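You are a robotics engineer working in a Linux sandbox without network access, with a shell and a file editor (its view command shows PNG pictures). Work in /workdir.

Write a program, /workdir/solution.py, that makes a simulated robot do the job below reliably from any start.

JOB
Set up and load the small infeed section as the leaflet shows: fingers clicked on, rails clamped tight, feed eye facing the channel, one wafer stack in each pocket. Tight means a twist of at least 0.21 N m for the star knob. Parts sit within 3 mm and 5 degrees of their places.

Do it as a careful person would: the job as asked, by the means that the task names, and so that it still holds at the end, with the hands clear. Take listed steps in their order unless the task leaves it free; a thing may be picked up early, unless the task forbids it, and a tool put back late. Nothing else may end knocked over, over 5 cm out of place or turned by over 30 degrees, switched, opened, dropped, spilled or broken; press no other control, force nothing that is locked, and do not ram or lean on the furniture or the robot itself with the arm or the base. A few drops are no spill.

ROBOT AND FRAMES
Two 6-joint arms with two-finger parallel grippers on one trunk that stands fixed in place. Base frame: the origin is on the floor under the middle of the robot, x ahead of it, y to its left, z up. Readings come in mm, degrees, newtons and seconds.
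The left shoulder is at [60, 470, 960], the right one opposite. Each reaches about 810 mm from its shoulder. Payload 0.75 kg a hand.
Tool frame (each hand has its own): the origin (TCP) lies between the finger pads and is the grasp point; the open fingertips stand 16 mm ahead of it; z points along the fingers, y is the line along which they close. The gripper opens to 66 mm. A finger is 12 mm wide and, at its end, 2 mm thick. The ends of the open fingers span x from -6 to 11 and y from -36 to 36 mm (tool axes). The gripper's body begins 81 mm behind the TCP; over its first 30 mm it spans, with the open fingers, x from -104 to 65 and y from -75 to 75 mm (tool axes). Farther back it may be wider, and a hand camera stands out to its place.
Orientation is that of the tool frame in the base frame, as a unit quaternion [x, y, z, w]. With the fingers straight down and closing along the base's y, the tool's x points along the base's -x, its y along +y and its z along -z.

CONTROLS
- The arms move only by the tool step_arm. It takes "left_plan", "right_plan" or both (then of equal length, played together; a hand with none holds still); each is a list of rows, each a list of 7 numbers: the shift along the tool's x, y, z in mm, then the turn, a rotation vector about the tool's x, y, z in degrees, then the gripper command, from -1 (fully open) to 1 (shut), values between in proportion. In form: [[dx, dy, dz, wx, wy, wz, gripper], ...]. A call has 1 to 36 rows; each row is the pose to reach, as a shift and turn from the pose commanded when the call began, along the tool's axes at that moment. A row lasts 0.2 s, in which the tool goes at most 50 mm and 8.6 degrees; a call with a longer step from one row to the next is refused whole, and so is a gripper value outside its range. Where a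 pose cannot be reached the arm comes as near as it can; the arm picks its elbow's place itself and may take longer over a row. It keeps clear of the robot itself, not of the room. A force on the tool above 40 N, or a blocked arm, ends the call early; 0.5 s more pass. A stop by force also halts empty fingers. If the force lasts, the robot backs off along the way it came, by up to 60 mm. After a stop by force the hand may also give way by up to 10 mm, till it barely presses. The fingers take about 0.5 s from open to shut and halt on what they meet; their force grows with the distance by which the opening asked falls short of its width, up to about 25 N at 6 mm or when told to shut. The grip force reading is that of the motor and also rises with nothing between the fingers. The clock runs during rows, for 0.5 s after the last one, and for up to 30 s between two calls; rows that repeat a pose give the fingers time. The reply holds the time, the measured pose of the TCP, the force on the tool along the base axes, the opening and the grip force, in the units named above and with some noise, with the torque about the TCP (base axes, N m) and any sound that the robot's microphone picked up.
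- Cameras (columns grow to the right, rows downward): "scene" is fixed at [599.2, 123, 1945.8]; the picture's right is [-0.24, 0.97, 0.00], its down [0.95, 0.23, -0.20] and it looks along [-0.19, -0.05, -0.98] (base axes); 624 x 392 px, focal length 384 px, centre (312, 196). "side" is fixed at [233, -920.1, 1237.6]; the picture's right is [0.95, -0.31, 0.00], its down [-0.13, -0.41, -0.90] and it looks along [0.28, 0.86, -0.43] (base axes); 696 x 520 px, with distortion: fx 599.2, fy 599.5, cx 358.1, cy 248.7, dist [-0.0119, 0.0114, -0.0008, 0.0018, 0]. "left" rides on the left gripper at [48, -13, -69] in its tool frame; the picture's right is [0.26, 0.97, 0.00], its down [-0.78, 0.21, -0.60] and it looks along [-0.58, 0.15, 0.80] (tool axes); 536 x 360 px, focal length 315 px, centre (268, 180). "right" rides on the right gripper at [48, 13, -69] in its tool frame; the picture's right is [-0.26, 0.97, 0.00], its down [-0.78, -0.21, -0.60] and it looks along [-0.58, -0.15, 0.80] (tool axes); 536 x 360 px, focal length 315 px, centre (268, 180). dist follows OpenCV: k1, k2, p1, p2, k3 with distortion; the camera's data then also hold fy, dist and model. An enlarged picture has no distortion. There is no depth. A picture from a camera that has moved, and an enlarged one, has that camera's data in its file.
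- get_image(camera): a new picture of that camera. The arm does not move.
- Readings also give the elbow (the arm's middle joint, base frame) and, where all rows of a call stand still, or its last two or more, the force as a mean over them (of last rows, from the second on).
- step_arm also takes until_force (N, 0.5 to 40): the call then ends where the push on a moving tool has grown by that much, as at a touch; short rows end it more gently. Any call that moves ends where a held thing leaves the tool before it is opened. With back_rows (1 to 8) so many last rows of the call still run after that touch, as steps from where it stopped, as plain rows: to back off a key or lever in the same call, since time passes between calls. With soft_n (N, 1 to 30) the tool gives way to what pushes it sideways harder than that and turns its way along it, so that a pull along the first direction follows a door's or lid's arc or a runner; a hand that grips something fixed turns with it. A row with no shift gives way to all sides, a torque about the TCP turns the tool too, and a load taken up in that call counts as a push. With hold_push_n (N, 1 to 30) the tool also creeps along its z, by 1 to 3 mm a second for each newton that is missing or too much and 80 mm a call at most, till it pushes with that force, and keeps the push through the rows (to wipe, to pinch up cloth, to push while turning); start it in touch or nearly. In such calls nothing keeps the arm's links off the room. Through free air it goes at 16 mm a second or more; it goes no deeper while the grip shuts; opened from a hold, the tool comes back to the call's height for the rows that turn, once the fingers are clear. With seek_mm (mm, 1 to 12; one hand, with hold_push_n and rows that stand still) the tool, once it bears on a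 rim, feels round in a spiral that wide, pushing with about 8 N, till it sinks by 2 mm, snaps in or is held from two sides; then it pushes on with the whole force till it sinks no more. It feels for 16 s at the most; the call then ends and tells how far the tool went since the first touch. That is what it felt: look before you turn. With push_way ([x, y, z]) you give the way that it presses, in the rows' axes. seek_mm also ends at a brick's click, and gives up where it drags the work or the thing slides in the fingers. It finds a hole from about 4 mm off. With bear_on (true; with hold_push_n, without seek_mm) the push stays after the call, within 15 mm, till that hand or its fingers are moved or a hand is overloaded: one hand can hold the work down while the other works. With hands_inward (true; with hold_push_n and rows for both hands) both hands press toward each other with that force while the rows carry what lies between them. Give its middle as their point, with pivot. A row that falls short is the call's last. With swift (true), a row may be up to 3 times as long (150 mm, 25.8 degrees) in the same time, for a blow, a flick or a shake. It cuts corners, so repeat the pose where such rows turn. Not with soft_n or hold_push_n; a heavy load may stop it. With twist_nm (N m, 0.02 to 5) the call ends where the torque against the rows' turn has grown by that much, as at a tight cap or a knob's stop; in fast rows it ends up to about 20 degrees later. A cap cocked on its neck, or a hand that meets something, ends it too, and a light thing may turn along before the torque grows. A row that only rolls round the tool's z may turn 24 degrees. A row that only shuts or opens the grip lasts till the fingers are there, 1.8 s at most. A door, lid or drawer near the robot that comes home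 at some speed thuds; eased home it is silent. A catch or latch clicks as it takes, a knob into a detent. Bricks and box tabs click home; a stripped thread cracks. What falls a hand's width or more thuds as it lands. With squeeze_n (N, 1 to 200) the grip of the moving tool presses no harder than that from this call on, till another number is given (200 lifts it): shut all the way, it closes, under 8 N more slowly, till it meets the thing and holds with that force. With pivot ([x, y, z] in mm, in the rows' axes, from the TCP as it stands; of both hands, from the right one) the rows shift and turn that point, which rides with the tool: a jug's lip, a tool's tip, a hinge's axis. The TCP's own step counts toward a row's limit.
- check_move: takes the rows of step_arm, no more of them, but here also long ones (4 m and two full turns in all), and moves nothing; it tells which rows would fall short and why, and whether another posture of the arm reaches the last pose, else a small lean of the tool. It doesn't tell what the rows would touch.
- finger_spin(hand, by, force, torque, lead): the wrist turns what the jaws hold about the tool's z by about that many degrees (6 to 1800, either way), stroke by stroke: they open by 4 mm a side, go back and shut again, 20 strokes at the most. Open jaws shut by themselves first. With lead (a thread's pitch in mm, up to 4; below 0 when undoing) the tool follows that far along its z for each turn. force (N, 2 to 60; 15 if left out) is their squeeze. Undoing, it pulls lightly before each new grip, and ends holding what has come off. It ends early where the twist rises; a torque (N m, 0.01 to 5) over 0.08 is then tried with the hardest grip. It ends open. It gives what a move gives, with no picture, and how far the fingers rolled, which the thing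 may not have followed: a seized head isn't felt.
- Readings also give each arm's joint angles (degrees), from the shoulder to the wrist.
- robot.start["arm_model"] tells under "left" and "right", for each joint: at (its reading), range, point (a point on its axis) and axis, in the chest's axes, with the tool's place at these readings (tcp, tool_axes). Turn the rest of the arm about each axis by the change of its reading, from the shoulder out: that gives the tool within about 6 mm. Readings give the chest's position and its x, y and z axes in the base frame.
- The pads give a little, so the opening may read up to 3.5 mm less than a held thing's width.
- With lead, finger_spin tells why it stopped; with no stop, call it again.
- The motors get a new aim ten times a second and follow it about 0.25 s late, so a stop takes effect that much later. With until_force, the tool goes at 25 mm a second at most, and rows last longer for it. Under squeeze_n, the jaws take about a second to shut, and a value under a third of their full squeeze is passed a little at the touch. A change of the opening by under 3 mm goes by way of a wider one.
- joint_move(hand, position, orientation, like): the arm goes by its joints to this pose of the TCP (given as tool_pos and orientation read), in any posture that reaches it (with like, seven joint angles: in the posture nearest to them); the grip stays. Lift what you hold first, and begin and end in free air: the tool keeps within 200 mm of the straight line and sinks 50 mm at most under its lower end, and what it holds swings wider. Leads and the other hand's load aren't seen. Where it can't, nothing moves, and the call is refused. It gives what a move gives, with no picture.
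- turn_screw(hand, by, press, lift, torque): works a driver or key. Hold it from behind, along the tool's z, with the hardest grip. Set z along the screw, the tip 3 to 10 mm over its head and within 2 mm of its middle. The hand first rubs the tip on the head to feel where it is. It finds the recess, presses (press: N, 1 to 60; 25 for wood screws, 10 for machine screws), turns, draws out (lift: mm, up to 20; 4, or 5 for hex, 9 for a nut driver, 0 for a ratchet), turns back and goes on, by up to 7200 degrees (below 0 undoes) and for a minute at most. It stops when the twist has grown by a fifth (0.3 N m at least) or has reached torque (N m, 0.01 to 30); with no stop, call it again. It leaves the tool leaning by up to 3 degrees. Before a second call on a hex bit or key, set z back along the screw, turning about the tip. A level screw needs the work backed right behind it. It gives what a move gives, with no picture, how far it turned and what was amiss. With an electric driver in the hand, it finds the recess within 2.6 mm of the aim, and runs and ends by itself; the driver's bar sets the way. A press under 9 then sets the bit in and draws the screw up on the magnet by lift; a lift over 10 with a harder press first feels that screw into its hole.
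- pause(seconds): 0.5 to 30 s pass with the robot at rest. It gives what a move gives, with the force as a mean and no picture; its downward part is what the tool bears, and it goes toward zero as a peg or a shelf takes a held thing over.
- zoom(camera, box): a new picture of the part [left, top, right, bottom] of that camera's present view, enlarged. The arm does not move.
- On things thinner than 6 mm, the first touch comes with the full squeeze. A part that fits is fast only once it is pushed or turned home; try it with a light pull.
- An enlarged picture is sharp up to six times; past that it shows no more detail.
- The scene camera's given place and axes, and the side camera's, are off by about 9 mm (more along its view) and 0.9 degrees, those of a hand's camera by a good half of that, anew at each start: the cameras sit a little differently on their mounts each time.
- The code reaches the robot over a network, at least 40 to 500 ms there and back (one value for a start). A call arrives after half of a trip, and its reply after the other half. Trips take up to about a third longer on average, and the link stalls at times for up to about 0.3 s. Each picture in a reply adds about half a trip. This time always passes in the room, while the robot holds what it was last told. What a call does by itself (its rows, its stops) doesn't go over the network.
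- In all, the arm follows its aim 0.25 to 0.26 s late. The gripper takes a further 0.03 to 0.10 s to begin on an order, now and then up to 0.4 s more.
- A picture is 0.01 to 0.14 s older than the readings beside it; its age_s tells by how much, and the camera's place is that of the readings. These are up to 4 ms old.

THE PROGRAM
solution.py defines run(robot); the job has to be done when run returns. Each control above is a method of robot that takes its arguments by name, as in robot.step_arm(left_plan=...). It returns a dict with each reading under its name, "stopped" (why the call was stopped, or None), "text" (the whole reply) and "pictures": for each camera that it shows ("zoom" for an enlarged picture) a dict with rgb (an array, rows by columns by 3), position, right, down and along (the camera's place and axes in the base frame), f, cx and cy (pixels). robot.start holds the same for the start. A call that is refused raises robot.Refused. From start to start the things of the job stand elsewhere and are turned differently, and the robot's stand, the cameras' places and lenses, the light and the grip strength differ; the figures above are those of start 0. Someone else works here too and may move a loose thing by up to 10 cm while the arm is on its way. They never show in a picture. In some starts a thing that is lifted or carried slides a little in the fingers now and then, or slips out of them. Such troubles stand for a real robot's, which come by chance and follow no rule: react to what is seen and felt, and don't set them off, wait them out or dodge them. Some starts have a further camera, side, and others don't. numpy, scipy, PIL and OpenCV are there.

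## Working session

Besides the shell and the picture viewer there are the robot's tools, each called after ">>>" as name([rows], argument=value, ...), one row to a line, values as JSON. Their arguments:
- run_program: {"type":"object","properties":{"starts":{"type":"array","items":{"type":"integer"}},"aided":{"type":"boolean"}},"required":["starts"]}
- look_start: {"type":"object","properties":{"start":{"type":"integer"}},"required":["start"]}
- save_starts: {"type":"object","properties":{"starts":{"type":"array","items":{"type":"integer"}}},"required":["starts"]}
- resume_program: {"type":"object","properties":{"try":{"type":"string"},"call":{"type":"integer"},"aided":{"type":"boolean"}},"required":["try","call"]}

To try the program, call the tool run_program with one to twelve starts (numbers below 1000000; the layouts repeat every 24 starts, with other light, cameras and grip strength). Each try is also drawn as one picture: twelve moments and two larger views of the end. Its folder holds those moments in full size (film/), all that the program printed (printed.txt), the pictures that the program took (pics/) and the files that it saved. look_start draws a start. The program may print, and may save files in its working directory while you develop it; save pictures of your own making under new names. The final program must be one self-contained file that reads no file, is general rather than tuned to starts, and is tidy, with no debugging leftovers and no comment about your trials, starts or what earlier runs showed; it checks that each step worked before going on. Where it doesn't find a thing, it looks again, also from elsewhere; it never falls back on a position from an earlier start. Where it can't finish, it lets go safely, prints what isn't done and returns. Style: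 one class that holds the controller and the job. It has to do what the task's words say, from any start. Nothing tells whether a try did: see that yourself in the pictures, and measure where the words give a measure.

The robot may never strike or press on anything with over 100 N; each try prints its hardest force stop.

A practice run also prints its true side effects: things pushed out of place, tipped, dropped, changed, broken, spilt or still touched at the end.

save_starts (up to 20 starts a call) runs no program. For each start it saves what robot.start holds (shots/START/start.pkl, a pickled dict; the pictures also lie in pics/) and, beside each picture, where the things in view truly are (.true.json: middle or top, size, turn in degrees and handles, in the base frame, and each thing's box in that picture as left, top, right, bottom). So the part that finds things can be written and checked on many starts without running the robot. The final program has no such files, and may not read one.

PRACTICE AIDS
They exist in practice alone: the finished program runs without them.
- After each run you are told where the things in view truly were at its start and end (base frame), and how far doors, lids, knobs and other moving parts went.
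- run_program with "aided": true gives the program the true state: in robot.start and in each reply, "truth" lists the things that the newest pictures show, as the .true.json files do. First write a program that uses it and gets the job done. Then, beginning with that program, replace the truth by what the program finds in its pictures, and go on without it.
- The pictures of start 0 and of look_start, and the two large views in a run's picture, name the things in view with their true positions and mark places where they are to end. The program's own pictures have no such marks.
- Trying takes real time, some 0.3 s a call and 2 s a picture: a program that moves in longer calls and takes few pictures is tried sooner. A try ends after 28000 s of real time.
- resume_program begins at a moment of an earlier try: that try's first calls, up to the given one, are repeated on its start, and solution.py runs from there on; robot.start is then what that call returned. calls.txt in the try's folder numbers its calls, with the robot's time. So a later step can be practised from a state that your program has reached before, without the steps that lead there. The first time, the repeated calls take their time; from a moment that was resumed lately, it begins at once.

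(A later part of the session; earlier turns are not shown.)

```bash
cd /workdir && cat src/cd_planning.py src/d_control.py
```

```text
# ---------------------------------------------------------------------------- room and reach

MAP_CORNER, MAP_SIZE = np.array([0, -760]), np.array([1050, 1520])
MARGINS = (0, 2, 3, 5, 8, 22)
MARGIN_COSTS = np.array([40, 8, 4, 2, 1, 0.5])
SLACKS = np.array([14, 10, 6])  # by which the jaws may open wider than what they are to hold
DETOUR_COST = 7.0  # of setting a part down to take it anew
HOPELESS = 150.0


def height_map(bodies):
    """The height of the highest of these bodies over each square millimetre; rows go with y."""
    heights = np.full(MAP_SIZE[::-1], TABLE, np.float32)
    for corners, planes in zip(bodies.corners, bodies.planes):
        cells = np.rint(corners[:, :2] - MAP_CORNER).astype(np.int32)
        low, high = np.clip([cells.min(0), cells.max(0) + 1], 0, MAP_SIZE)
        region = heights[low[1]:high[1], low[0]:high[0]]
        if region.size:
            inside = np.zeros(region.shape, np.uint8)
            cv2.fillConvexPoly(inside, cv2.convexHull((cells - low).astype(np.int32)), 1)
            x, y = (np.arange(low[k], high[k]) + MAP_CORNER[k] for k in (0, 1))
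            top = np.min([-(a * x + b * y[:, None] + d) / c for a, b, c, d in planes if c > 0.1], axis=0)
            region[:] = np.maximum(region, inside * top)
    return heights


def ground_of(bodies):
    """Height maps of the bodies, grown by each of the margins; only the widest also keeps off the table."""
    heights = height_map(joined(bodies, SHOULDERS))
    grown = [cv2.dilate(heights, np.ones((2 * margin + 1,) * 2, np.uint8)) for margin in MARGINS]
    return cv2.merge([layer + np.float32(0.7 * margin) * ((layer > TABLE) | (margin == MARGINS[-1]))
                      for layer, margin in zip(grown, MARGINS)])


def under(ground, points):
    cells = np.clip(np.rint(points[..., :2]) - MAP_CORNER, 0, MAP_SIZE - 1).astype(int)
    return ground[cells[..., 1], cells[..., 0]]


def lack(ground, points):
    """By how much these points would have to rise to keep each of the margins."""
    return (under(ground, points) - points[..., 2:]).max(-2)


def pose_costs(arm, ground, tools, openings, stretch=0.0):
    """How awkward each tool pose is, for want of reach or of room."""
    joints = joints_for(arm.name, tools @ inverse(nudge(arm.errors[12:18]))) - arm.errors[:6]
    room = joint_room(joints) + stretch
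    costs = np.where(room > 0, 2 * ramp(room, 16, 0) ** 2 + 4 * ramp(room, 3, 0) + 3 * (1 + tools[:, 2, 2]) ** 2, np.inf)
    costs += 7 * shakiness(joints) + 0.6 * ((joints[:, [3, 5]] / 150) ** 2).sum(1)
    able = np.flatnonzero(room > 0)
    points = hand_points(arm.name, np.broadcast_to(openings, len(tools))[able])
    short = lack(ground, points @ tools[able, :3, :3].transpose(0, 2, 1) + tools[able, None, :3, 3])
    costs[able] += ramp(short, 0, 3) @ MARGIN_COSTS + 15 * np.maximum(short[:, 0] - 3, 0)
    return costs


def holds(arm, ground, kind, pose, grips):
    """For each grip, the cost and the tool pose of the arm's best way to hold a part that has this pose."""
    tools = (pose @ np.array(kind.turns))[:, None] @ np.array([g.pose for g in grips])
    openings = np.broadcast_to([g.width + SLACKS[-1] for g in grips], tools.shape[:2])
    slant = abs(tools[..., 2, 1])
    level = (slant < 0.52) & (tools[..., 2, 2] < -0.3)
    costs = np.full(level.shape, np.inf)
    costs[level] = pose_costs(arm, ground, tools[level], openings[level]) + 5 * slant[level]
    best = costs.argmin(0), np.arange(len(grips))
    return costs[best] + [g.cost / 2 for g in grips], tools[best]


def strokes(arm, ground, pose, grips):
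    """For each grip, the angle and the first tool pose of the arm's widest clockwise stroke on a knob."""
    notches = np.array([turn("z", -k * NOTCH / 2) for k in range(28)])
    tools = (pose @ notches)[:, None] @ np.array([g.pose for g in grips])
    costs = [pose_costs(arm, ground, shift(z=z) @ tools.reshape(-1, 4, 4), KNOB_OPENING) for z in (0, KNOB.clear)]
    costs = np.max(costs, 0).reshape(len(notches), -1)
    free = costs < min(costs.min() + 5, 30)
    runs = np.cumprod([np.roll(free, -k, 0) for k in range(len(notches))], 0).sum(0)
    return np.maximum(runs.max(0) - 1, 0) // 2 * NOTCH, tools[runs.argmax(0), np.arange(len(grips))]


def screwed(knob, angle):
    return knob @ turn("z", -angle) @ shift(z=-THREAD * angle / 360)


def way_out(tool, length):
    """The tool's pose after it has risen by so much along the faces of its jaws."""
    return shift(*length * unit(UP - tool[2, 1] * tool[:3, 1])) @ tool


def is_gripped(arm, kind):
    return arm.opening > min(g.width for g in kind.grips) - 4.5


def is_true(part, bed):
    """Whether a part stands true in its place; a knob may still be high on its stud."""
    kind, place = part.kind, bed @ part.kind.places[part.place]
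    off = inverse(place) @ part.pose
    return (np.hypot(*off[:2, 3]) < 2.6 and off[2, 3] < kind.proud
            and (kind is KNOB or abs(wrap(heading(off[:, 0]), 180)) < 4.5))


def free_spots(ground, kind, spots, wish, count):
    """A few spots, out of those given and near the point `wish`, where a part can stand clear of all else."""
    heights = under(ground[..., 0], spots[:, None] + np.concatenate([ring(r, 0) for r in range(4, 70, 4)]))
    heights = heights.reshape(len(spots), -1, 24) - spots[:, None, 2:]
    rings = int(np.linalg.norm(kind.points[:, :2], axis=1).max() + 8) // 4
    level = abs(heights[:, :rings]).max((1, 2)) < 1.5
    costs = np.linalg.norm((spots - wish)[:, :2], axis=1) + 200 * (heights > 15).mean((1, 2)) + spots[:, 2]
    chosen = []
    for spot in spots[level][np.argsort(costs[level])]:
        if len(chosen) < count and all(np.linalg.norm(spot - other) > 70 for other in chosen):
            chosen.append(spot)
    return chosen


class Infeed:
    """The controller and the job."""

    def __init__(self, robot):
        self.robot = robot
        self.arms = [SimpleNamespace(name=hand, jaws=-1.0, errors=np.zeros(24), columns=slice(6 + 24 * k, 30 + 24 * k),
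                                     way=np.zeros(6), sag=np.zeros(6), bias=np.zeros(3), aim_known=False, resting=False,
                                     part=None, grip=None, hold=None, wide=None, hues=[], hue=np.zeros(3))
                     for k, hand in enumerate(HANDS)]
        self.sightings, self.parts, self.lost, self.heard, self.stopped = [], [], [], [], ""
        self.note(robot.start)
        for arm in self.arms:
            arm.aim = tool_pose(arm.name, arm.joints)
        self.error_sizes = np.r_[20, 20, 1, 0.05, 0.05, 2, ERROR_SIZES, ERROR_SIZES]
        self.doubt = np.diag(self.error_sizes ** 2)
        self.bed = self.bed_guess = self.leaflet = self.front = None
        self.cleared = False
        self.ground = ground_of(solid(box(2000, 2000, (0, TABLE + 190))))

    # ------------------------------------------------------------------------ readings

    def note(self, reply):
        self.reply = reply
        sounds = re.findall(r"snap|click|pop", " ".join(re.findall(r"heard.*", reply["text"])))
        self.heard += sounds
        for part in self.parts:
            part.doubted |= "pop" in sounds and part.kind.clicks and part.place is not None
        for arm in self.arms:
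            joints = np.delete(reply[arm.name + "_joint angles"], 2)
            rates = joint_rates(arm.name, joints)[:3]
            rest = reply[arm.name + "_tool_pos"] + arm.bias - tool_pose(arm.name, joints)[:3, 3]
            arm.joints = joints + rates.T @ np.linalg.solve(rates @ rates.T + 5 * np.eye(3), rest)
            arm.opening = reply[arm.name + "_opening"]

    def true_joints(self, arm, joints):
        return joints + arm.errors[:6] + arm.errors[6:12] * weight_torques(arm.name, joints)

    def tool(self, arm, joints=None):
        """Where the tool truly is at these joint readings."""
        joints = self.true_joints(arm, arm.joints if joints is None else joints)
        return tool_pose(arm.name, joints) @ nudge(arm.errors[12:18])

    def mount(self, arm):
        return CAMERA_MOUNTS[arm.name] @ nudge(arm.errors[18:])

    def joints_at(self, arm, pose):
        """The joint readings at which the tool truly has this pose."""
        joints = joints_for(arm.name, pose @ inverse(nudge(arm.errors[12:18]))) - arm.errors[:6]
        return joints - arm.errors[6:12] * weight_torques(arm.name, joints)

    # ------------------------------------------------------------------------ moving

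    def play(self, plans, **options):
        """Sends each arm through its list of commanded poses; tells whether it got to the end."""
        moves = [list(map(between, [arm.aim, *aims], aims)) for arm, aims in plans]
        longest = np.array([48, 8.2]) * (3 if options.get("swift") else 1)
        sizes = np.linalg.norm(np.reshape(moves, (len(plans), -1, 2, 3)), axis=-1) / longest
        pieces = np.maximum(1, np.ceil(sizes.max((0, 2)))).astype(int)
        rows = [[start @ nudge(move * (k + 1) / count) for start, move, count in zip([arm.aim, *aims], steps, pieces)
                 for k in range(count)] for (arm, aims), steps in zip(plans, moves)]
        for first in range(0, len(rows[0]), 36):
            orders = {}
            for (arm, _), aims in zip(plans, rows):
                aims = aims[first:first + 36]
                orders[arm.name + "_plan"] = [[*between(arm.aim, aim).tolist(), arm.jaws] for aim in aims]
                arm.aim = aims[-1]
            self.note(self.robot.step_arm(**orders, **options))
            self.stopped = self.reply["stopped"] or "out of reach" * ("out of reach" in self.reply["text"])
            for arm, _ in plans:
                arm.aim_known &= not self.stopped and shakiness(arm.joints) < 0.2
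                if self.stopped:
                    self.find_aim(arm)
            self.check_holds()
            if self.stopped:
                return False
        return True

    def aims_for(self, arm, path, force=(0, 0, 0)):
        """Commanded poses that lead the joints along the path in spite of sag and friction, pressing with `force`."""
        aims = []
        for before, joints in zip([arm.joints, *path], path):
            arm.way = np.clip(arm.way + (joints - before) / 0.05, -1, 1)
            sag, slack = dead_band(arm.name, joints)
            press = GIVE * (np.asarray(force) @ joint_rates(arm.name, joints)[:3]) / RAD / 1000
            aims.append(tool_pose(arm.name, joints - sag - arm.sag + arm.way * slack + press))
        return aims

    def follow(self, *paths, **options):
        """Moves each arm along its path of joint readings and leaves it at ease."""
        plans = []
        for arm, path in paths:
            aims = self.aims_for(arm, [*path, path[-1], path[-1]])
            arm.way, arm.joints = np.zeros(6), path[-1]
            plans.append((arm, aims + self.aims_for(arm, path[-1:])))
        return self.play(plans, **options)

    def line(self, arm, start, goal, pace, length=None):
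        """Joint readings along a straight way at `pace` mm a row, slowing down at its end."""
        move, count = between(start, goal), int((length or distance(start, goal)) / pace) + 1
        shares = np.r_[np.arange(1, count), count - 0.35, count] / count
        return [self.joints_at(arm, start @ nudge(move * share)) for share in shares]

    def glide(self, goals, pace):
        """Moves each arm straight to its goal, all in step."""
        length = max(distance(self.tool(arm), goal) for arm, goal in goals)
        return self.follow(*((arm, self.line(arm, self.tool(arm), goal, pace, length)) for arm, goal in goals))

    def settle(self, goals, within):
        """Corrects each tool's place until it is within so many mm of its goal along each base axis."""
        shaky = max(shakiness(arm.joints) for arm, _ in goals)
        within = np.add(within, shaky * np.array([0.6, 0.6, 4]))
        for attempt in range(4 + int(6 * shaky)):
            if all(np.linalg.norm((goal - self.tool(arm))[:3, 3] / within) < 1 for arm, goal in goals):
                break
            paths = [(arm, [self.joints_at(arm, goal)]) for arm, goal in goals]
            for arm, path in paths if attempt else ():
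                arm.sag = arm.sag + (0.6 - 0.4 * shaky) * np.clip(arm.joints - path[0], -0.3, 0.3)
            self.follow(*paths)

    def find_aim(self, arm):
        """After a call that ended early, a move by the joints makes the commanded pose known again."""
        if not arm.aim_known:
            arm.way = np.zeros(6)
            aim = self.aims_for(arm, [arm.joints])[0]
            self.note(self.robot.joint_move(
                hand=arm.name, position=aim[:3, 3].tolist(), like=np.insert(arm.joints, 2, 0).tolist(),
                orientation=Rotation.from_matrix(aim[:3, :3]).as_quat().tolist()))
            arm.aim, arm.aim_known = aim, True

    def set_jaws(self, arms, opening, rows=2, **options):
        """Sets the jaws' opening; with no rows they get there during the next move."""
        for arm in arms:
            arm.jaws = float(np.clip(1 - opening / 33, -1, 1))
        if rows:
            self.play([(arm, [arm.aim] * rows) for arm in arms], **options)

    def lack(self, arm, pose):
        """By how much the hand, with what it holds, would have to rise from this pose to keep each margin."""
        points = hand_points(arm.name, [arm.opening, 33 * (1 - arm.jaws)]).reshape(-1, 3)
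        if arm.part:
            points = np.r_[points, apply(arm.hold, arm.part.kind.points)]
        return lack(self.ground, apply(pose, points))

    def raised(self, arm, pose, margin):
        return shift(z=np.clip(self.lack(arm, pose)[MARGINS.index(margin)], 0, 90)) @ pose

    def way_to(self, arm, goal):
        """Joint readings that lead straight up, over all that stands about, and straight down to the goal."""
        here = self.tool(arm)
        ends = [self.raised(arm, pose, MARGINS[-1]) for pose in (here, goal)]
        first, last = (self.joints_at(arm, pose) for pose in ends)
        count = int(np.linalg.norm((last - first) * [1.6, 1.8, 1.5, 1, 1, 1]) / 8) + 1
        over, lifts = np.linspace(first, last, count + 1)[1:], np.zeros(count)
        for k in range(count - 1):
            while lifts[k] < 30 and self.lack(arm, self.tool(arm, over[k] - lifts[k] * np.eye(6)[1]))[-1] > 1:
                lifts[k] += 1
        over[:-1, 1] -= (lifts - 2.5 * abs(np.subtract.outer(range(count), range(count)))).max(1)[:-1]
        rise = self.line(arm, here, ends[0], 15) if ends[0][2, 3] > here[2, 3] + 2 else []
        return [*rise, *over, *self.line(arm, ends[1], goal, 12)]

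    def travel(self, arm, goal, alone=True):
        """Takes the tool to the goal; unless both hands are to work, the other one first goes to its rest."""
        for other in self.arms:
            if alone and other is not arm:
                self.rest(other)
        arm.resting, arm.sag = False, np.zeros(6)
        self.find_aim(arm)
        for _ in range(3):
            if self.follow((arm, self.way_to(arm, goal))):
                return
        raise RuntimeError(f"the {arm.name} arm is held up")

    def rest(self, arm, swing=0.0):
        if not arm.resting or swing:
            self.travel(arm, self.tool(arm, np.array([swing, -15, 100, 0, 90, 0])), alone=False)
            arm.resting = True

    # ------------------------------------------------------------------------ looking

    def look(self, arm, at=None, size=100.0):
        """A picture from the hand's camera, enlarged to show `size` mm round the point `at`."""
        if at is None:
            view = arm.wide = view_of(self.robot.get_image(camera=arm.name)["pictures"][arm.name])
        else:
            seen = apply(inverse(self.tool(arm) @ self.mount(arm)), at)
            half = arm.wide.size / 2 * np.clip(size * arm.wide.f / seen[2] / arm.wide.size[1], 1 / 6, 0.9)
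            middle = np.clip(pixels(arm.wide, seen), half, arm.wide.size - half)
            frame = np.r_[middle - half, middle + half].astype(int).tolist()
            view = view_of(self.robot.zoom(camera=arm.name, box=frame)["pictures"]["zoom"])
        view.joints = joints_for(arm.name, view.read @ inverse(CAMERA_MOUNTS[arm.name]))
        miss = (tool_pose(arm.name, view.joints) - tool_pose(arm.name, arm.joints))[:3, 3]
        arm.joints, arm.bias = view.joints, arm.bias + 0.15 * np.clip(miss, -1, 1)
        view.arm, view.hue, view.pose = arm, arm.hue, self.tool(arm) @ self.mount(arm)
        view.covered = silhouette(view, jaw_bodies(arm.opening), inverse(self.mount(arm)), 1.0)
        return view

    def expected(self, arm, joints):
        """The pose of the bed (or, with no joints, of the jaws) in the hand's camera, and its rates by the errors."""
        rates = np.zeros((6, len(self.error_sizes)))
        own = rates[:, arm.columns]
        if joints is None:
            own[:, 18:] = -adjoint(self.mount(arm))
            return inverse(self.mount(arm)), rates
        frames = [inverse(self.bed) @ frame for frame in link_frames(arm.name, self.true_joints(arm, joints))]
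        origins, axes = joint_lines(arm.name, frames)
        tool = frames[-1] @ nudge(arm.errors[12:18])
        camera = tool @ self.mount(arm)
        by_joint = np.r_[np.cross(origins, axes).T * RAD, axes.T]
        own[:] = -np.c_[by_joint, by_joint * weight_torques(arm.name, joints), adjoint(tool), adjoint(camera)]
        rates[:, :6] = np.eye(6)
        return inverse(camera), rates

    def learn(self, arm, joints, fit, blur):
        """Takes in one more sighting and works out the bed's pose and the arms' errors from all of them."""
        soften = np.linalg.inv(2 * np.eye(6) + fit.weight @ blur)
        self.sightings.append(SimpleNamespace(arm=arm, joints=joints, pose=fit.pose, weight=soften @ fit.weight,
                                              pull=soften @ fit.pull))
        for _ in range(3 if len(self.sightings) < 24 else 1):
            weight = np.diag(self.error_sizes ** -2.0)
            pull = -weight @ np.concatenate([between(self.bed_guess, self.bed), *(a.errors for a in self.arms)])
            for seen in self.sightings:
                pose, rates = self.expected(seen.arm, seen.joints)
                tug = seen.pull - seen.weight @ between(seen.pose, pose)
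                seen.misfit = tug @ np.linalg.solve(seen.weight + 0.01 * np.eye(6), tug)
                trust = 1 / np.sqrt(1 + seen.misfit / 20)
                weight += trust * rates.T @ seen.weight @ rates
                pull += trust * rates.T @ tug
            self.doubt = np.linalg.inv(weight)
            change = self.doubt @ pull
            self.bed = self.bed @ nudge(change[:6])
            for each in self.arms:
                each.errors = each.errors + change[each.columns]

    def sight_jaws(self, arm):
        view = self.look(arm)
        view.covered[:] = 0
        guess, rates = self.expected(arm, None)
        fit = search(view, jaw_lines(arm.opening), guess, rates @ self.doubt @ rates.T + spread(0.5, 0.1))
        if fit.support > 0.6:
            self.learn(arm, None, fit, spread(0.1, 0.1))

    def sight_bed(self, view):
        """Learns from what the picture shows of the bed; tells whether the bed was there."""
        arm = view.arm
        parts = [(part, part.pose) for part in self.parts]
        if arm.part:
            parts.append((arm.part, self.tool(arm) @ arm.hold))
        bodies = [apply(pose, np.concatenate(part.kind.shape.corners)) for part, pose in parts]
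        view = copy.copy(view)
        view.covered = view.covered | silhouette(view, bodies, inverse(view.pose), 3.0)
        guess, rates = self.expected(arm, view.joints)
        blur = spread(0.5, 0.15, inverse(guess))
        fit = search(view, BED, guess, rates @ self.doubt @ rates.T + 4 * blur)
        seen = fit.support > 0.5 and fit.count > 60
        if seen:
            self.learn(arm, view.joints, fit, blur)
        return seen

    def sight_table(self, view):
        """Notes the hue that the table round the bed has in this camera."""
        points = grid(self.bed[:3, 3], (200, 450), 20).reshape(-1, 3)
        uv = pixels(view, apply(inverse(view.pose), points[shown(view, points, placed(BED_BULK, self.bed).planes)]))
        tones = np.log(np.array([lookup(view.rgb[..., k], uv) for k in range(3)]).T + 12)
        view.arm.hues += [tone - tone[1] for tone in tones if tone[2] > tone[0] + 0.05]
        if view.arm.hues:
            view.arm.hue = np.median(view.arm.hues, axis=0).astype(np.float32)

    def viewpoints(self, arm, target, away, lowest=865):
        """Free tool poses from which the hand's camera looks at the target past the jaws."""
        spot = apply(self.mount(arm), away * unit(np.array([0, -0.27, 1])))
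        outward = heading(target - shoulder(arm.name))
        turns = (turn("z", outward + swing) @ turn("y", 180 - tilt) @ turn("z", roll)
                 for swing, tilt, roll in itertools.product((-45, 0, 45), (-25, -10, 15, 35), range(-150, 151, 30)))
        poses = np.array([pose_of(target - axes[:3, :3] @ spot, axes) for axes in turns])
        joints = joints_for(arm.name, poses) - arm.errors[:6]
        return [pose for pose in poses[(joint_room(joints) > 6) & (abs(joints[:, 3]) < 80)]
                if pose[2, 3] > lowest and self.lack(arm, pose)[-1] < -10]

    def calibrate(self, arm):
        """Looks at the jaws, and at the bed from the poses that tell most of the arm's errors; gives the good views."""
        def gain(pose):
            bed, rates = self.expected(arm, self.joints_at(arm, pose))
            return np.linalg.slogdet(spread(0.7, 0.2, inverse(bed)) + rates @ self.doubt @ rates.T)[1]

        for opening in (24, 66):
            self.set_jaws([arm], opening)
            self.sight_jaws(arm)
        views, tried = [], []
        while len(views) < 6 and len(tried) < 3 + 2 * len(views):
            target = apply(self.bed, [0, -HANDS[arm.name] * (190, 110)[len(views) % 2], DECK])
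            poses = self.viewpoints(arm, target, (330, 260, 230, 200)[min(len(views), 3)], 865 if views else 930)
            tried.append(max(poses, key=lambda pose: gain(pose) - 50 * is_near(pose, tried)))
            self.travel(arm, tried[-1])
            view = self.look(arm)
            if self.sight_bed(view):
                views.append(view)
        return views
```

```bash
cd /workdir && cat src/e1_survey.py src/e2_choosing.py
```

```text
    # ------------------------------------------------------------------------ finding the things

    def things(self, *without):
        """All that is known to stand about, in base axes."""
        parts = [part for part in self.parts if not any(part is other for other in without)]
        return joined(PLATFORM, placed(BED, self.bed), self.leaflet,
                      *(placed(part.kind.shape, part.pose) for part in parts))

    def loose(self, kind):
        return [part for part in self.parts if part.kind is kind and part.place is None]

    def missing(self, kind):
        return len(kind.places) - sum(part.kind is kind for part in self.parts)

    def find_bed(self):
        """Finds the bed, calibrates both arms on it, and gives the views that were taken."""
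        for camera, swing in (("scene", 0), ("scene", -80), ("left", 45), ("right", 45)):
            for arm in self.arms:
                self.rest(arm, swing)
            view = view_of(self.robot.get_image(camera=camera)["pictures"][camera])
            view.pose = view.read
            self.bed = self.bed_guess = rough_bed(view)
            self.sightings, self.doubt = [], np.diag(self.error_sizes ** 2)
            for arm in self.arms:
                arm.errors, arm.resting = np.zeros(24), swing <= 0
            views = []
            for arm in self.arms:
                self.leaflet = placed(LEAFLET_ROOM, self.bed)
                self.ground = ground_of(joined(self.things(), PARTS_ROOM))
                views += self.calibrate(arm)
            if len(views) == 12 and np.median([seen.misfit for seen in self.sightings]) < 30:
                for view in views:
                    view.pose = self.tool(view.arm, view.joints) @ self.mount(view.arm)
                    self.sight_table(view)
                return views
        raise RuntimeError("the infeed bed was not found")

    def tour(self, targets, away, points, facing, worth):
        """Goes from view to view, each time to that which shows most of the points still worth a look."""
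        choices, shows, visited = [], [], []
        for arm in self.arms:
            self.set_jaws([arm], 66, 0)
            view = copy.copy(arm.wide)
            view.covered = silhouette(view, jaw_bodies(66), inverse(self.mount(arm)), 3.0)
            cv2.rectangle(view.covered, (0, 0), tuple(view.size.tolist()), 1, 36)
            bodies = joined(PLATFORM, placed(BED_BULK, self.bed)).planes
            for pose in (pose for target in targets for pose in self.viewpoints(arm, target, away)):
                view.pose = pose @ self.mount(arm)
                rays = view.pose[:3, 3] - points
                choices.append((arm, pose))
                shows.append(shown(view, points, bodies) * ramp(np.linalg.norm(rays, axis=1) / away, 1.9, 1.4)
                             * ramp((unit(rays) * facing).sum(1), 0.3, 0.75))
        while choices:
            gains = [(show @ worth) * (0.3 if is_near(pose, visited) else 1) * (0.6 if arm.resting else 1)
                     / (1 + abs(joints_for(arm.name, pose) - arm.joints).max() / 400)
                     for show, (arm, pose) in zip(shows, choices)]
            (arm, pose), show = choices.pop(np.argmax(gains)), shows.pop(np.argmax(gains))
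            visited.append(pose)
            worth = worth * (1 - 0.85 * show)
            self.travel(arm, pose)
            view = self.look(arm)
            self.sight_bed(view)
            view.pose = self.tool(arm) @ self.mount(arm)
            yield view

    def find_leaflet(self, views):
        """Finds the leaflet, which the hands have to keep clear of, in all views so far and a few more."""
        points = grid(apply(self.bed, [170, 0, 40]), (40, 300), 40).reshape(-1, 3)
        targets = apply(self.bed, [[150, y, 40] for y in (-150, 0, 150)])
        spots = grid(apply(self.bed, [240, 0, 4]), (110, 160), 6).reshape(-1, 3)
        bed = placed(BED_BULK, self.bed)
        for count, view in enumerate(self.tour(targets, 400, points, unit(UP - [1, 0, 0]), np.ones(len(points)))):
            views.append(view)
            if count % 2 == 0:
                continue
            for each in views:
                each.hue = each.arm.hue
                each.covered |= silhouette(each, bed.corners, inverse(each.pose), 3.0)
            pose = likely_poses([(v, fresh_colour(v, LEAFLET, bed), ()) for v in views], LEAFLET, spots, slack=6)[0][1]
            fits = [refine(v, LEAFLET.shape, inverse(v.pose) @ pose, spread(3, 1)) for v in views]
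            if sum(fit.support * fit.count for fit in fits) > 0.55 * sum(fit.count for fit in fits) + 20:
                self.leaflet = placed(LEAFLET_STAND, pose)
                return
            if count > 4:
                self.leaflet = placed(LEAFLET_ROOM, self.bed @ shift(x=60))
                return

    def screens(self, view, part, things):
        """The bodies that may hide some of the part, in the camera's axes."""
        return [planes @ view.pose for planes in things.planes
                if hidden(part.pose[None, :3, 3], view.pose[:3, 3], [planes - [0, 0, 0, part.kind.radius + 8]])[0]]

    def locate(self, arm, part):
        """Fits the part anew in an enlarged picture; tells whether it was there."""
        kind, things = part.kind, self.things(part)
        at = part.pose[:3, 3]
        if kind is RAIL:
            camera = inverse(self.tool(arm) @ self.mount(arm))
            at = max(apply(part.pose, [[-205, 0, 0], [205, 0, 0]]), key=lambda end: unit(apply(camera, end))[2])
        view = self.look(arm, at, 90 if kind.radius < 30 else 170)
        fresh, screens = fresh_colour(view, kind, things), self.screens(view, part, things)
        guesses = [part.pose]
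        if kind is not RAIL and part.place is None:
            spots = grid([*at[:2], apply(part.pose, kind.points)[:, 2].min()], 9, 1.5).reshape(-1, 3)
            guesses += [pose for _, pose in likely_poses([(view, fresh, screens)], kind, spots, part.fallen)[:4]]
        fits = []
        for guess in guesses:
            upright = pose_of([0, 0, 0], inverse(guess))
            doubt = spread((3, 3, 2), (6, 6, 8), upright) if part.fallen else spread((3, 3, 0.6), (0.3, 0.3, 8), upright)
            if kind is RAIL:
                doubt = spread((4, 3, 0.6), (0.3, 0.1, 0.8)) * (9 if part.fallen else 1)
            elif kind is KNOB and part.place is not None:
                doubt = spread((0.6, 0.6, 3), (0.5, 0.5, 14))
            elif kind.clicks and part.place is not None:
                doubt = spread((0.7, 0.7, 2), 2, shift(z=-kind.rests[0][2, 3]))
            guess = inverse(view.pose) @ guess
            fit = (refine(view, kind.shape, guess, doubt, screens=screens, reach=2.5 * view.f / abs(guess[2, 3]))
                   if fits else search(view, kind.shape, guess, doubt, screens))
            fits.append(judge(view, kind, fresh, fit, screens))
        best = max(fits, key=lambda fit: fit.merit + 0.04 * (fit is fits[0]))
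        plain = kind is RAIL or shown(view, apply(view.pose @ best.pose, kind.points), things.planes).mean() > 0.4
        if best.merit < (0.4 if part.seen else 0.62 if plain else 1):
            return False
        part.seen = True
        part.pose = nearest([view.pose @ best.pose @ flip for flip in kind.looks], part.pose)
        if kind is EYE:
            turn_eye(view, part, things)
        return True

    def scan(self, view, middle, half, fallen):
        """Forgets the loose parts that the view shows to be gone, and notes the missing ones that it shows."""
        for part in [part for part in self.parts if part.place is None]:
            points = apply(part.pose, 0.5 * part.kind.points)
            points = points[shown(view, points, self.things(part).planes)]
            bare = lookup(tints(view)["table"], pixels(view, apply(inverse(view.pose), points)))
            if bare.sum() > 0.6 * len(part.kind.points):
                self.forget(part)
        for kind in (RAIL, STACK, EYE, KNOB, FINGER):
            things = self.things()
            fresh = fresh_colour(view, kind, things)
            groups = np.array_split(grid(self.bed[:3, 3] - [195, 0, 0], (100, 200), 5).reshape(-1, 3), 4)
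            if kind is not RAIL:
                groups = patches(view, kind, fresh, grid(middle, half, 2))[:20] if self.missing(kind) else []
            for spots in groups:
                if not self.missing(kind):
                    break
                part = SimpleNamespace(kind=kind, pose=shift(*spots.mean(0)), place=None, fallen=fallen, seen=False,
                                       votes=np.zeros(4), trouble=0, doubted=False, turned=0.0, tight=False)
                sight = view, fresh, self.screens(view, part, things)
                score, part.pose = likely_poses([sight], kind, spots, fallen, 4.5 if kind is RAIL else 2.0)[0]
                if score > 0.3 and not clashes(part, things) and self.locate(view.arm, part):
                    self.parts.append(part)
                    things = self.things()
                    fresh = fresh_colour(view, kind, things)

    def forget(self, part):
        self.parts = [other for other in self.parts if other is not part]

    def survey(self, near=None, fallen=False):
        """Looks for the missing parts, round the point `near` or else all over the table."""
        if near is None:
            middle, half, away, most = self.bed[:3, 3] - [20, 0, 0], np.array([290, 600]), 330, 18
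            targets = grid(middle, (170, 440), 145).reshape(-1, 3)
        else:
            middle, half, away, most = np.array([*near[:2], TABLE]), np.array([150, 150]), 250, 4
            targets = np.r_[[middle], ring(70, TABLE, middle, 4)]
        self.ground = ground_of(joined(self.things(), PARTS_ROOM))
        points = grid(middle, half - 20, 25).reshape(-1, 3)
        worth = under(self.ground[..., 0], points) < TABLE + 60
        worth = worth * np.exp(-0.7 * (((points - middle)[:, :2] / half) ** 2).sum(1))
        for view in itertools.islice(self.tour(targets, away, points, UP, worth), most):
            self.scan(view, middle, half + (0 if near is None else 100), fallen)
            if not any(map(self.missing, KINDS)):
                return

    def find_lens(self, part):
        """Looks at the eye's wide faces until it is plain which of them has the lens."""
        points = np.concatenate([apply(part.pose @ flip, LENS) for flip in FLIPS[::3]])
        facing = np.repeat([part.pose[:3, 0], -part.pose[:3, 0]], len(LENS), axis=0)
        self.ground = ground_of(self.things())
        views = self.tour([part.pose[:3, 3]], 230, points, facing, np.ones(len(points)))
        for _ in range(4):
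            if part.votes[0] > 0.5 or (not part.fallen and part.votes[0] - part.votes[3] > 0.3):
                return
            view = next(views, None)
            if view:
                self.locate(view.arm, part)

    # ------------------------------------------------------------------------ choosing what to do

    def open_places(self, kind):
        taken = [part.place for part in self.parts if part.kind is kind]
        return [place for place in range(len(kind.places)) if place not in taken]

    def ways(self, kind, pose, grips):
        """The costs and tool poses, by arm and grip, of holding a part that has this pose."""
        costs, tools = zip(*(holds(arm, self.ground, kind, pose, grips) for arm in self.arms))
        return SimpleNamespace(costs=np.array(costs), tools=np.array(tools), place=None)

    def ways_at(self, kind, place, grips):
        """Likewise for a part in its place, where a knob is also to be turned."""
        pose = self.bed @ kind.places[place]
        ways = self.ways(kind, pose, grips)
        if kind is KNOB:
            ways.angles, ways.tools = map(np.array, zip(*(strokes(arm, self.ground, pose, grips) for arm in self.arms)))
            ways.costs = 250 / (ways.angles + 1)
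        ways.costs[:, len(kind.grips):], ways.place = np.inf, place
        return ways

    def stops(self, kind, grips, near, count, fallen=False):
        """Ways to set a part down in the open, on the table or on the bare deck."""
        spots = grid(self.bed[:3, 3] - [100, 0, 0], (150, 470), 10).reshape(-1, 3)
        spots = np.r_[spots[spots[:, 0] > self.front], apply(self.bed, grid([-42, 0, DECK], (0, 240), 10)[0])]
        yaws = range(0, 360, 15) if fallen or kind is EYE else kind.yaws
        return [self.ways(kind, shift(*spot) @ turn("z", yaw) @ rest, grips)
                for spot in free_spots(self.ground, kind, spots, near, count)
                for rest in (kind.rests if fallen else kind.rests[:1]) for yaw in yaws]

    def awkwardness(self, part, things):
        self.ground = ground_of(things)
        return self.ways(part.kind, part.pose, part.kind.grips + part.kind.rough_grips).costs.min()

    def obstacle(self, part):
        """The loose part, if there is one, that keeps the hands from this one."""
        cost = self.awkwardness(part, self.things(part))
        for other in self.parts if cost > 15 else ():
            if (other.place is None and other.kind is not RAIL and np.linalg.norm((other.pose - part.pose)[:3, 3]) < 180
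                    and self.awkwardness(part, self.things(part, other)) < cost - 8
                    and self.awkwardness(other, self.things(other)) < cost - 8):
                return other
        return None

    def choose(self, kind):
        """The next place to fill, and the loose part that suits it best with the other places in mind."""
        parts, places = self.loose(kind), self.open_places(kind)
        self.ground = ground_of(self.things())
        ends = [self.ways_at(kind, place, kind.grips).costs for place in places]
        table = np.zeros((len(places), len(parts)))
        for k, part in enumerate(parts):
            self.ground = ground_of(self.things(part))
            start = self.ways(kind, part.pose, kind.grips).costs
            table[:, k] = [min((start + end).min(), start.min() + end.min() + DETOUR_COST, HOPELESS) for end in ends]
            table[0, k] += min(start.min(), HOPELESS) + 5 * part.trouble
            table[:, k] -= [9 * HOPELESS * (distance(pose_of(part.pose[:3, 3], place), place) < 30)
                            for place in self.bed @ np.array(kind.places)[places]]
        return parts[linear_sum_assignment(table)[1][0]], places[0]

    def route(self, part, place):
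        """The first leg of the part's best way to its place or, with no place, to where it is easy to take."""
        kind = part.kind
        self.ground = ground_of(self.things(part))
        rough = self.ways(kind, part.pose, kind.rough_grips).costs.min(0)
        grips = kind.grips + [kind.rough_grips[k] for k in np.argsort(rough)[:8]]
        start = self.ways(kind, part.pose, grips)
        if place is None:
            ends = self.stops(kind, grips, [400, np.sign(part.pose[1, 3]) * 450, TABLE], 2)
            costs = np.array([ways.costs + ways.costs.min() for ways in ends])
        else:
            ends = [self.ways_at(kind, place, grips)]
            if (start.costs + ends[0].costs).min() > start.costs.min() + ends[0].costs.min() + DETOUR_COST:
                ends += self.stops(kind, grips, [380, (self.bed @ kind.places[place])[1, 3] / 3, TABLE], 3)
                ends += self.stops(kind, grips, [400, part.pose[1, 3], TABLE], 1, part.fallen)
            costs = np.array([ways.costs for ways in ends])
            further = np.r_[0, np.full(len(ends) - 1, np.inf)][:, None, None]
            for _ in range(3):
                further[1:] = DETOUR_COST + (costs[1:] + (costs + further).min(0)).min((1, 2), keepdims=True)
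            costs += further
        totals = start.costs + costs
        if totals.min() > HOPELESS:
            raise RuntimeError(f"there is no way to bring a {kind.name} to its place")
        stop, hand, k = np.unravel_index(totals.argmin(), totals.shape)
        part.pose, goal = (ways.tools[hand, k] @ inverse(grips[k].pose) for ways in (start, ends[stop]))
        return SimpleNamespace(arm=self.arms[hand], grip=grips[k], goal=goal, place=ends[stop].place,
                               costs=(start.costs[hand, k], ends[stop].costs[hand, k]))

    def rail_grips(self, part, place):
        """For each arm, the cost and the grip of its best way to hold the rail by its own end."""
        self.ground = ground_of(self.things(part))
        goal = self.bed @ RAIL.places[place]
        part.pose = nearest([part.pose @ flip for flip in FLIPS], goal)
        choices = []
        for arm, flip in zip(self.arms, FLIPS[::3]):
            grips = [SimpleNamespace(pose=flip @ g.pose, width=g.width, cost=g.cost) for g in RAIL.grips]
            costs = sum(holds(arm, self.ground, RAIL, pose, grips)[0] for pose in (part.pose, goal))
            costs += 0.3 * holds(arm, self.ground, RAIL, lifted(part.pose, RAIL_LANE), grips)[0]
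            choices.append((costs.min(), grips[costs.argmin()]))
        return choices
```

```bash
cd /workdir && cat src/e3_handling.py src/e4_job.py
```

```text
    # ------------------------------------------------------------------------ taking and letting go

    def holders(self):
        return [arm for arm in self.arms if arm.part]

    def tools_for(self, pose, height=0.0):
        """The goals for the arms at which the held part is so high over this pose."""
        return [(arm, shift(z=height) @ pose @ inverse(arm.hold)) for arm in self.holders()]

    def check_holds(self):
        for arm in self.holders():
            if not is_gripped(arm, arm.part.kind):
                name, arm.part = arm.part.kind.name, None
                self.lost.append((self.tool(arm) @ arm.hold)[:3, 3])
                raise RuntimeError(f"a {name} slipped out of the {arm.name} hand")

    def open_round(self, arm, pose, width):
        """Lets the jaws open, during the next move, as far round a part as there is room at this pose."""
        costs = pose_costs(arm, self.ground, np.array([shift(z=-5) @ pose] * len(SLACKS)), width + SLACKS, 9)
        self.set_jaws([arm], width + SLACKS[::-1][np.argmin((costs - 0.25 * SLACKS)[::-1])], 0)

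    def check_room(self, arm, planned, goal, width):
        """Raises if the goal has become much more awkward than the pose that was planned."""
        before, now = pose_costs(arm, self.ground, np.array([planned, goal]), width + SLACKS[-1], 0.7)
        if now > before + 20:
            raise RuntimeError(f"the {arm.name} hand's grip has to be planned anew")

    def approach(self, arm, part, grip):
        """Brings the hand before the part and fits that once more, from close by."""
        self.ground = ground_of(self.things())
        self.set_jaws([arm], grip.width + 30, 0)
        self.travel(arm, self.raised(arm, part.pose @ grip.pose @ shift(z=-45), 8), alone=part.kind is not RAIL)
        if not self.locate(arm, part) and not self.look_round(part):
            self.forget(part)
            self.lost.append(part.pose[:3, 3])
            raise RuntimeError(f"a {part.kind.name} is no longer where it was")

    def look_round(self, part):
        """Looks for the part from two more sides; raises if it is there after all, as the hand has left its way."""
        views = self.tour([part.pose[:3, 3]], 200, apply(part.pose, part.kind.points), UP, np.ones(len(part.kind.points)))
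        if any(self.locate(view.arm, part) for view in itertools.islice(views, 2)):
            raise RuntimeError(f"a {part.kind.name} was hard to see")

    def straddle(self, arm, part, grip, planned):
        """Sets the open jaws round the part."""
        goal = part.pose @ grip.pose
        self.ground = ground_of(self.things(part))
        self.check_room(arm, planned @ grip.pose, goal, grip.width)
        self.open_round(arm, goal, grip.width)
        for pose, pace, within in ((way_out(goal, 25), 10, (1, 1, 4)), (goal, 6, (0.7, 0.7, 1.5))):
            self.glide([(arm, pose)], pace)
            self.settle([(arm, pose)], within)
        miss = between(goal, self.tool(arm))
        if np.linalg.norm(miss[:3]) > 4 + 2 * shakiness(arm.joints):
            raise RuntimeError(f"the {arm.name} hand did not get round a {part.kind.name}")
        arm.grip, arm.hold = grip, inverse(grip.pose @ nudge(miss * [1, 0, 1, 0, 1, 0]))

    def take(self, part, choices):
        """Grips the part with each of the arms in the way given for it."""
        part.trouble += 1
        for arm, grip in choices:
            planned = part.pose
            self.approach(arm, part, grip)
            part.pose = nearest(part.pose @ np.array(part.kind.turns), planned)
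            self.straddle(arm, part, grip, planned)
        arms = [arm for arm, _ in choices]
        self.set_jaws(arms, 0, 3, squeeze_n=part.kind.squeeze)
        if not all(is_gripped(arm, part.kind) and arm.opening < arm.grip.width + 3 for arm in arms):
            raise RuntimeError(f"a grip on a {part.kind.name} failed")
        self.forget(part)
        for arm in arms:
            arm.part = part

    def sight_held(self, arm):
        """Finds how the part sits in the jaws, where it may have slid."""
        kind, mount = arm.part.kind, self.mount(arm)
        at = [0.85 * arm.grip.pose[0, 3], 0, 0] if kind is RAIL else [0, 0, 0]
        view = self.look(arm, apply(self.tool(arm) @ arm.hold, at), 2.5 * kind.radius)
        view.covered[:] = 0
        screens = [solid(body, drawn=False).planes[0] @ mount for body in jaw_bodies(arm.opening)]
        pad = inverse(arm.hold) @ shift(*PAD)
        firm, slid = (search(view, kind.shape, inverse(mount) @ arm.hold, spread(mm, degrees, pad), screens)
                      for mm, degrees in (((1, 0.5, 1), (1, 1.2, 1.5)), ((4, 0.6, 4), (3, 8, 4))))
        fit = slid if slid.support > firm.support + 0.1 else firm
        if fit.support < 0.45:
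            raise RuntimeError(f"a {kind.name} sits askew in the {arm.name} hand")
        arm.hold = mount @ fit.pose

    def height_over(self, goal):
        return max((self.tool(arm) - tool)[2, 3] for arm, tool in self.tools_for(goal))

    def rub(self, goal, radius):
        """Moves the held part round in a small circle under a light push."""
        offsets = np.r_[ring(radius, 0, count=10), [[0, 0, 0]]] + max(self.height_over(goal) - 5, -1) * UP
        self.follow(*((arm, [self.joints_at(arm, shift(*offset) @ tool) for offset in offsets])
                      for arm, tool in self.tools_for(goal)))

    def lower(self, goal, start, end):
        """Lowers the held part from one height over the goal to another; tells whether it got there."""
        for height in np.linspace(start, end, int((start - end) / 10) + 2)[1:]:
            self.glide(self.tools_for(goal, height), 4)
            for radius in (0.7, 1.6):
                if self.height_over(goal) > height + 2.5:
                    self.rub(goal, radius)
            if self.height_over(goal) > height + 3:
                return False
        return True

    def click(self, goal):
        """Presses the held part, harder by steps, until it is heard to snap home. The press stays on."""
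        arm, tool = self.tools_for(goal)[0]
        for force in (0, 2.5, 5, 8, 12):
            self.play([(arm, self.aims_for(arm, [self.joints_at(arm, tool)] * 3, -force * UP))])
            if self.heard[-1:] in (["snap"], ["click"]):
                return True
        return False

    def release(self, pose, place=None):
        """Lets go of the held part, which then has this pose, and lifts the jaws off it."""
        arms = self.holders()
        part = arms[0].part
        part.pose, part.place, part.fallen = pose, place, part.kind is not STACK and pose[2, 2] < 0.9
        self.parts.append(part)
        for arm in arms:
            arm.part = None
        self.withdraw(arms)

    def withdraw(self, arms):
        for arm in arms:
            self.open_round(arm, self.tool(arm), arm.grip.width)
        self.play([(arm, [arm.aim] * 2) for arm in arms])
        self.glide([(arm, way_out(self.tool(arm), 28)) for arm in arms], 7)
        self.ground = ground_of(self.things())

    def carry(self, goal, height):
        """Brings the held part to so high over the goal; a rail goes level, in both hands."""
        arm = self.holders()[0]
        if arm.part.kind is not RAIL:
            self.travel(*self.tools_for(goal, height)[0])
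            return
        lift = shift(z=RAIL_LANE - (self.tool(arm) @ arm.hold @ arm.grip.pose)[2, 3])
        for goals in ([(each, lift @ self.tool(each)) for each in self.arms], self.tools_for(lifted(goal, RAIL_LANE)),
                      self.tools_for(goal, height)):
            if not self.glide(goals, 10):
                raise RuntimeError("a rail is held up")

    def set_down(self, goal):
        self.carry(goal, 12)
        self.lower(goal, 12, -0.5)
        self.release(goal)

    def set_in(self, goal, place):
        """Lines the held part up over its place and sets it in; where it catches, it tries again a little aside."""
        kind, planned, on_bed = self.holders()[0].part.kind, self.tools_for(goal), inverse(self.bed) @ goal
        clear = kind.clear + 8 * max(shakiness(self.joints_at(*plan)) for plan in planned)
        self.carry(goal, clear + 4)
        for aside in ((0, 0), (0, 0), (1.1, 0), (-1.1, 0), (0, 1.1), (0, -1.1)):
            for arm in self.holders():
                self.sight_held(arm)
                self.sight_bed(self.look(arm))
            goal = self.bed @ shift(*aside) @ on_bed
            for (arm, before), (_, tool) in zip(planned, self.tools_for(goal)):
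                self.check_room(arm, before, tool, arm.grip.width)
            self.settle(self.tools_for(goal, clear), (1, 1.6, 2.5) if kind is RAIL else (0.5, 0.5, 2))
            self.heard = []
            if self.lower(goal, clear, kind.seat) and (not kind.clicks or self.click(goal)):
                if kind is KNOB:
                    goal = self.start_thread(shift(z=kind.seat) @ goal)
                elif kind is STACK:
                    self.settle(self.tools_for(goal, kind.seat), (2, 1.1, 3.5))
                self.release(goal, place)
                return
            self.glide(self.tools_for(goal, clear + 4), 6)
        raise RuntimeError(f"a {kind.name} does not go into its place")

    # ------------------------------------------------------------------------ turning the knobs

    def stroke_angle(self, arm, knob, near):
        """The clockwise angle, close to `near`, by which the tool stands turned about the knob."""
        return near + wrap(-heading((inverse(knob) @ self.tool(arm) @ inverse(arm.grip.pose))[:, 0]) - near)

    def swing(self, arm, knob, start, end, pace, **options):
        """Turns the tool about a knob between two clockwise angles, following its thread; gives the angle reached."""
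        angles = np.linspace(start, end, int(abs(end - start) / pace) + 2)[1:]
        path = [self.joints_at(arm, screwed(knob, angle) @ arm.grip.pose) for angle in angles]
        if self.follow((arm, path), swift=bool(pace > 8), **options):
            return end
        return self.stroke_angle(arm, knob, (start + end) / 2)

    def start_thread(self, knob):
        """Gives the knob its first turn on the stud while still holding it; gives its new pose."""
        arm = self.holders()[0]
        angle = np.clip(strokes(arm, self.ground, knob, [arm.grip])[0][0] - NOTCH, NOTCH, 4 * NOTCH)
        arm.part.turned = self.swing(arm, knob, 0, angle, 7, twist_nm=TIGHT)
        return screwed(knob, arm.part.turned)

    def stroke(self, arm, part, zero, span, by, hard):
        """Grips the knob, turns it by up to so many degrees and lets go; the tool keeps within `span` of `zero`."""
        knob, quick = lifted(zero, part.pose[2, 3]), 5.2 / max(abs(arm.grip.pose[2, 0]), 0.26)
        start = (3 - heading((inverse(knob) @ part.pose)[:, 0])) % NOTCH - 3
        start += NOTCH * max(0, (span - by - start + NOTCH) // (2 * NOTCH))
        knob = knob @ shift(z=THREAD * start / 360)
        self.swing(arm, knob, self.stroke_angle(arm, knob, span / 2), start, quick)
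        self.settle([(arm, screwed(knob, start) @ arm.grip.pose)], (1.2, 1.2, 2) if hard else (2, 2, 3.5))
        self.set_jaws([arm], 0 if hard else 25.5, 1, squeeze_n=KNOB.squeeze)
        end = self.swing(arm, knob, start, min(start + by, max(span, start + 15)), 3 if hard else quick,
                         twist_nm=TIGHT if hard else SEATED)
        resisted = "torque" in self.stopped
        part.pose, part.turned = screwed(part.pose, end - start), part.turned + end - start
        self.set_jaws([arm], KNOB_OPENING, 1)
        return resisted

    def tighten(self, part):
        """Runs a knob down by quick, light strokes, then twists it slowly with a hard grip until it twice refuses.

        It refuses when the twist reaches TIGHT, or when it is seen not to have followed, as the jaws slip only above.
        """
        self.ground = ground_of(self.things(part))
        ways = self.ways_at(KNOB, part.place, KNOB.grips)
        hand, k = np.unravel_index((ways.costs + ways.tools[..., 2, 2]).argmin(), ways.costs.shape)
        arm, grip, span = self.arms[hand], KNOB.grips[k], ways.angles[hand, k]
        zero = ways.tools[hand, k] @ inverse(grip.pose)
        part.pose = nearest(part.pose @ np.array(KNOB.turns), screwed(zero, span / 2))
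        self.approach(arm, part, grip)
        self.straddle(arm, part, grip, part.pose)
        refusals = 0
        for _ in range(int(FREE_RUN / max(span, 15)) + 20):
            hard = refusals > 0 or part.turned > FREE_RUN - 1
            refused = self.stroke(arm, part, zero, span, 18 if refusals else 40 if hard else FREE_RUN - part.turned, hard)
            expected = part.pose
            if (hard or refused) and self.locate(arm, part):
                refused |= abs(between(expected, part.pose)[5]) > 7
            refusals = (refusals + (1 if hard else 0.5)) * refused
            if refusals >= 2:
                break
        self.withdraw([arm])
        if refusals < 2 or part.pose[2, 3] > zero[2, 3] + 2.5:
            raise RuntimeError("a knob does not run down tight")
        part.tight = True

    # ------------------------------------------------------------------------ the job

    def check_place(self, arm, part, grip=None):
        """Looks at a part that has been set in; if it is not true in its place, it counts as loose again."""
        self.approach(arm, part, grip or arm.grip)
        part.doubted = False
        if not is_true(part, self.bed):
            part.place = None
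            raise RuntimeError(f"a {part.kind.name} is not true in its place")

    def inspect(self, part):
        self.ground = ground_of(self.things(part))
        ways = self.ways(part.kind, part.pose, part.kind.grips)
        hand, k = np.unravel_index((ways.costs + 4 * ways.tools[..., 2, 2]).argmin(), ways.costs.shape)
        part.pose = ways.tools[hand, k] @ inverse(part.kind.grips[k].pose)
        self.check_place(self.arms[hand], part, part.kind.grips[k])

    def move(self, part, place=None):
        """Brings a part to its place, setting it down on the way where the grip or the hand has to change."""
        for _ in range(4):
            if part.kind is EYE:
                self.find_lens(part)
            leg = self.route(part, place)
            self.take(part, [(leg.arm, leg.grip)])
            if leg.place is not None:
                self.set_in(leg.goal, place)
                self.check_place(leg.arm, part)
                return
            self.set_down(leg.goal)
            if place is None:
                self.approach(leg.arm, part, leg.grip)
                return
        raise RuntimeError(f"a {part.kind.name} gets no nearer to its place")

    def mount_rail(self):
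        place = self.open_places(RAIL)[0]
        part = min(self.loose(RAIL), key=lambda rail: sum(cost for cost, _ in self.rail_grips(rail, place)))
        costs, grips = zip(*self.rail_grips(part, place))
        if max(costs) > HOPELESS:
            raise RuntimeError("there is no way to bring a rail to its place")
        for arm in self.arms:
            self.rest(arm)
        self.take(part, list(zip(self.arms, grips)))
        self.set_in(self.bed @ RAIL.places[place], place)
        for arm in self.arms:
            self.check_place(arm, part)

    def clear_ahead(self):
        """Fetches those parts into the open that would be hard to reach once the bed is built up."""
        bare = built = self.things(*self.parts)
        for kind in KINDS:
            built = joined(built, *(placed(kind.shape, self.bed @ place) for place in kind.places))
            for part in self.loose(kind) if kind is not RAIL else ():
                cost = self.awkwardness(part, built)
                if cost > 12 and self.awkwardness(part, bare) < cost - 5:
                    self.move(self.obstacle(part) or part)
                    return True
        return False

    def find_missing(self):
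        while any(map(self.missing, KINDS)):
            near = self.lost.pop() if self.lost else None
            self.survey(near, fallen=True)
            if near is None and any(map(self.missing, KINDS)):
                raise RuntimeError("not all parts are to be found")
        self.lost = []

    def recover(self):
        """Frees the hands after a mishap; what they still hold is set down in the open."""
        arms = self.holders()
        if arms and arms[0].part.kind is RAIL:
            self.set_down(arms[0].part.pose)
        elif arms:
            arm, hand = arms[0], int(arms[0] is self.arms[1])
            self.ground = ground_of(self.things())
            stops = self.stops(arm.part.kind, [arm.grip], [380, self.tool(arm)[1, 3], TABLE], 4, arm.part.fallen)
            best = min(stops, key=lambda ways: ways.costs[hand, 0])
            self.set_down(best.tools[hand, 0] @ inverse(arm.grip.pose))
        for arm in self.arms:
            if arm.grip and arm.opening < arm.grip.width + 3:
                self.withdraw([arm])

    def slack_knobs(self):
        return [part for part in self.parts if part.kind is KNOB and part.place is not None and not part.tight]

    def undone(self):
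        return ([f"{len(self.open_places(kind))} x {kind.name} not in place" for kind in KINDS if self.open_places(kind)]
                + ["a knob is not tight" for _ in self.slack_knobs()]
                + [f"a {part.kind.name} may have come off" for part in self.parts if part.doubted])

    def advance(self):
        """Does the next step of the leaflet."""
        self.recover()
        self.find_missing()
        self.cleared = self.cleared or not self.clear_ahead()
        doubted = [part for part in self.parts if part.doubted]
        kind = next(filter(self.open_places, KINDS), None)
        if not self.cleared:
            return
        if doubted:
            self.inspect(doubted[0])
        elif self.slack_knobs():
            self.tighten(self.slack_knobs()[0])
        elif kind is RAIL:
            self.mount_rail()
        else:
            part, place = self.choose(kind)
            other = self.obstacle(part)
            self.move(*([other] if other else [part, place]))

    def prepare(self):
        self.find_leaflet(self.find_bed())
        self.survey()
        self.front = min([self.bed[0, 3] - 150, *(part.pose[0, 3] for part in self.parts)])

    def work(self):
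        mishaps = 0
        while self.undone() and mishaps < 25:
            try:
                self.advance()
            except (RuntimeError, self.robot.Refused) as mishap:
                print("Trying again:", mishap)
                mishaps += 1
        self.recover()
        for arm in self.arms:
            self.rest(arm)
```

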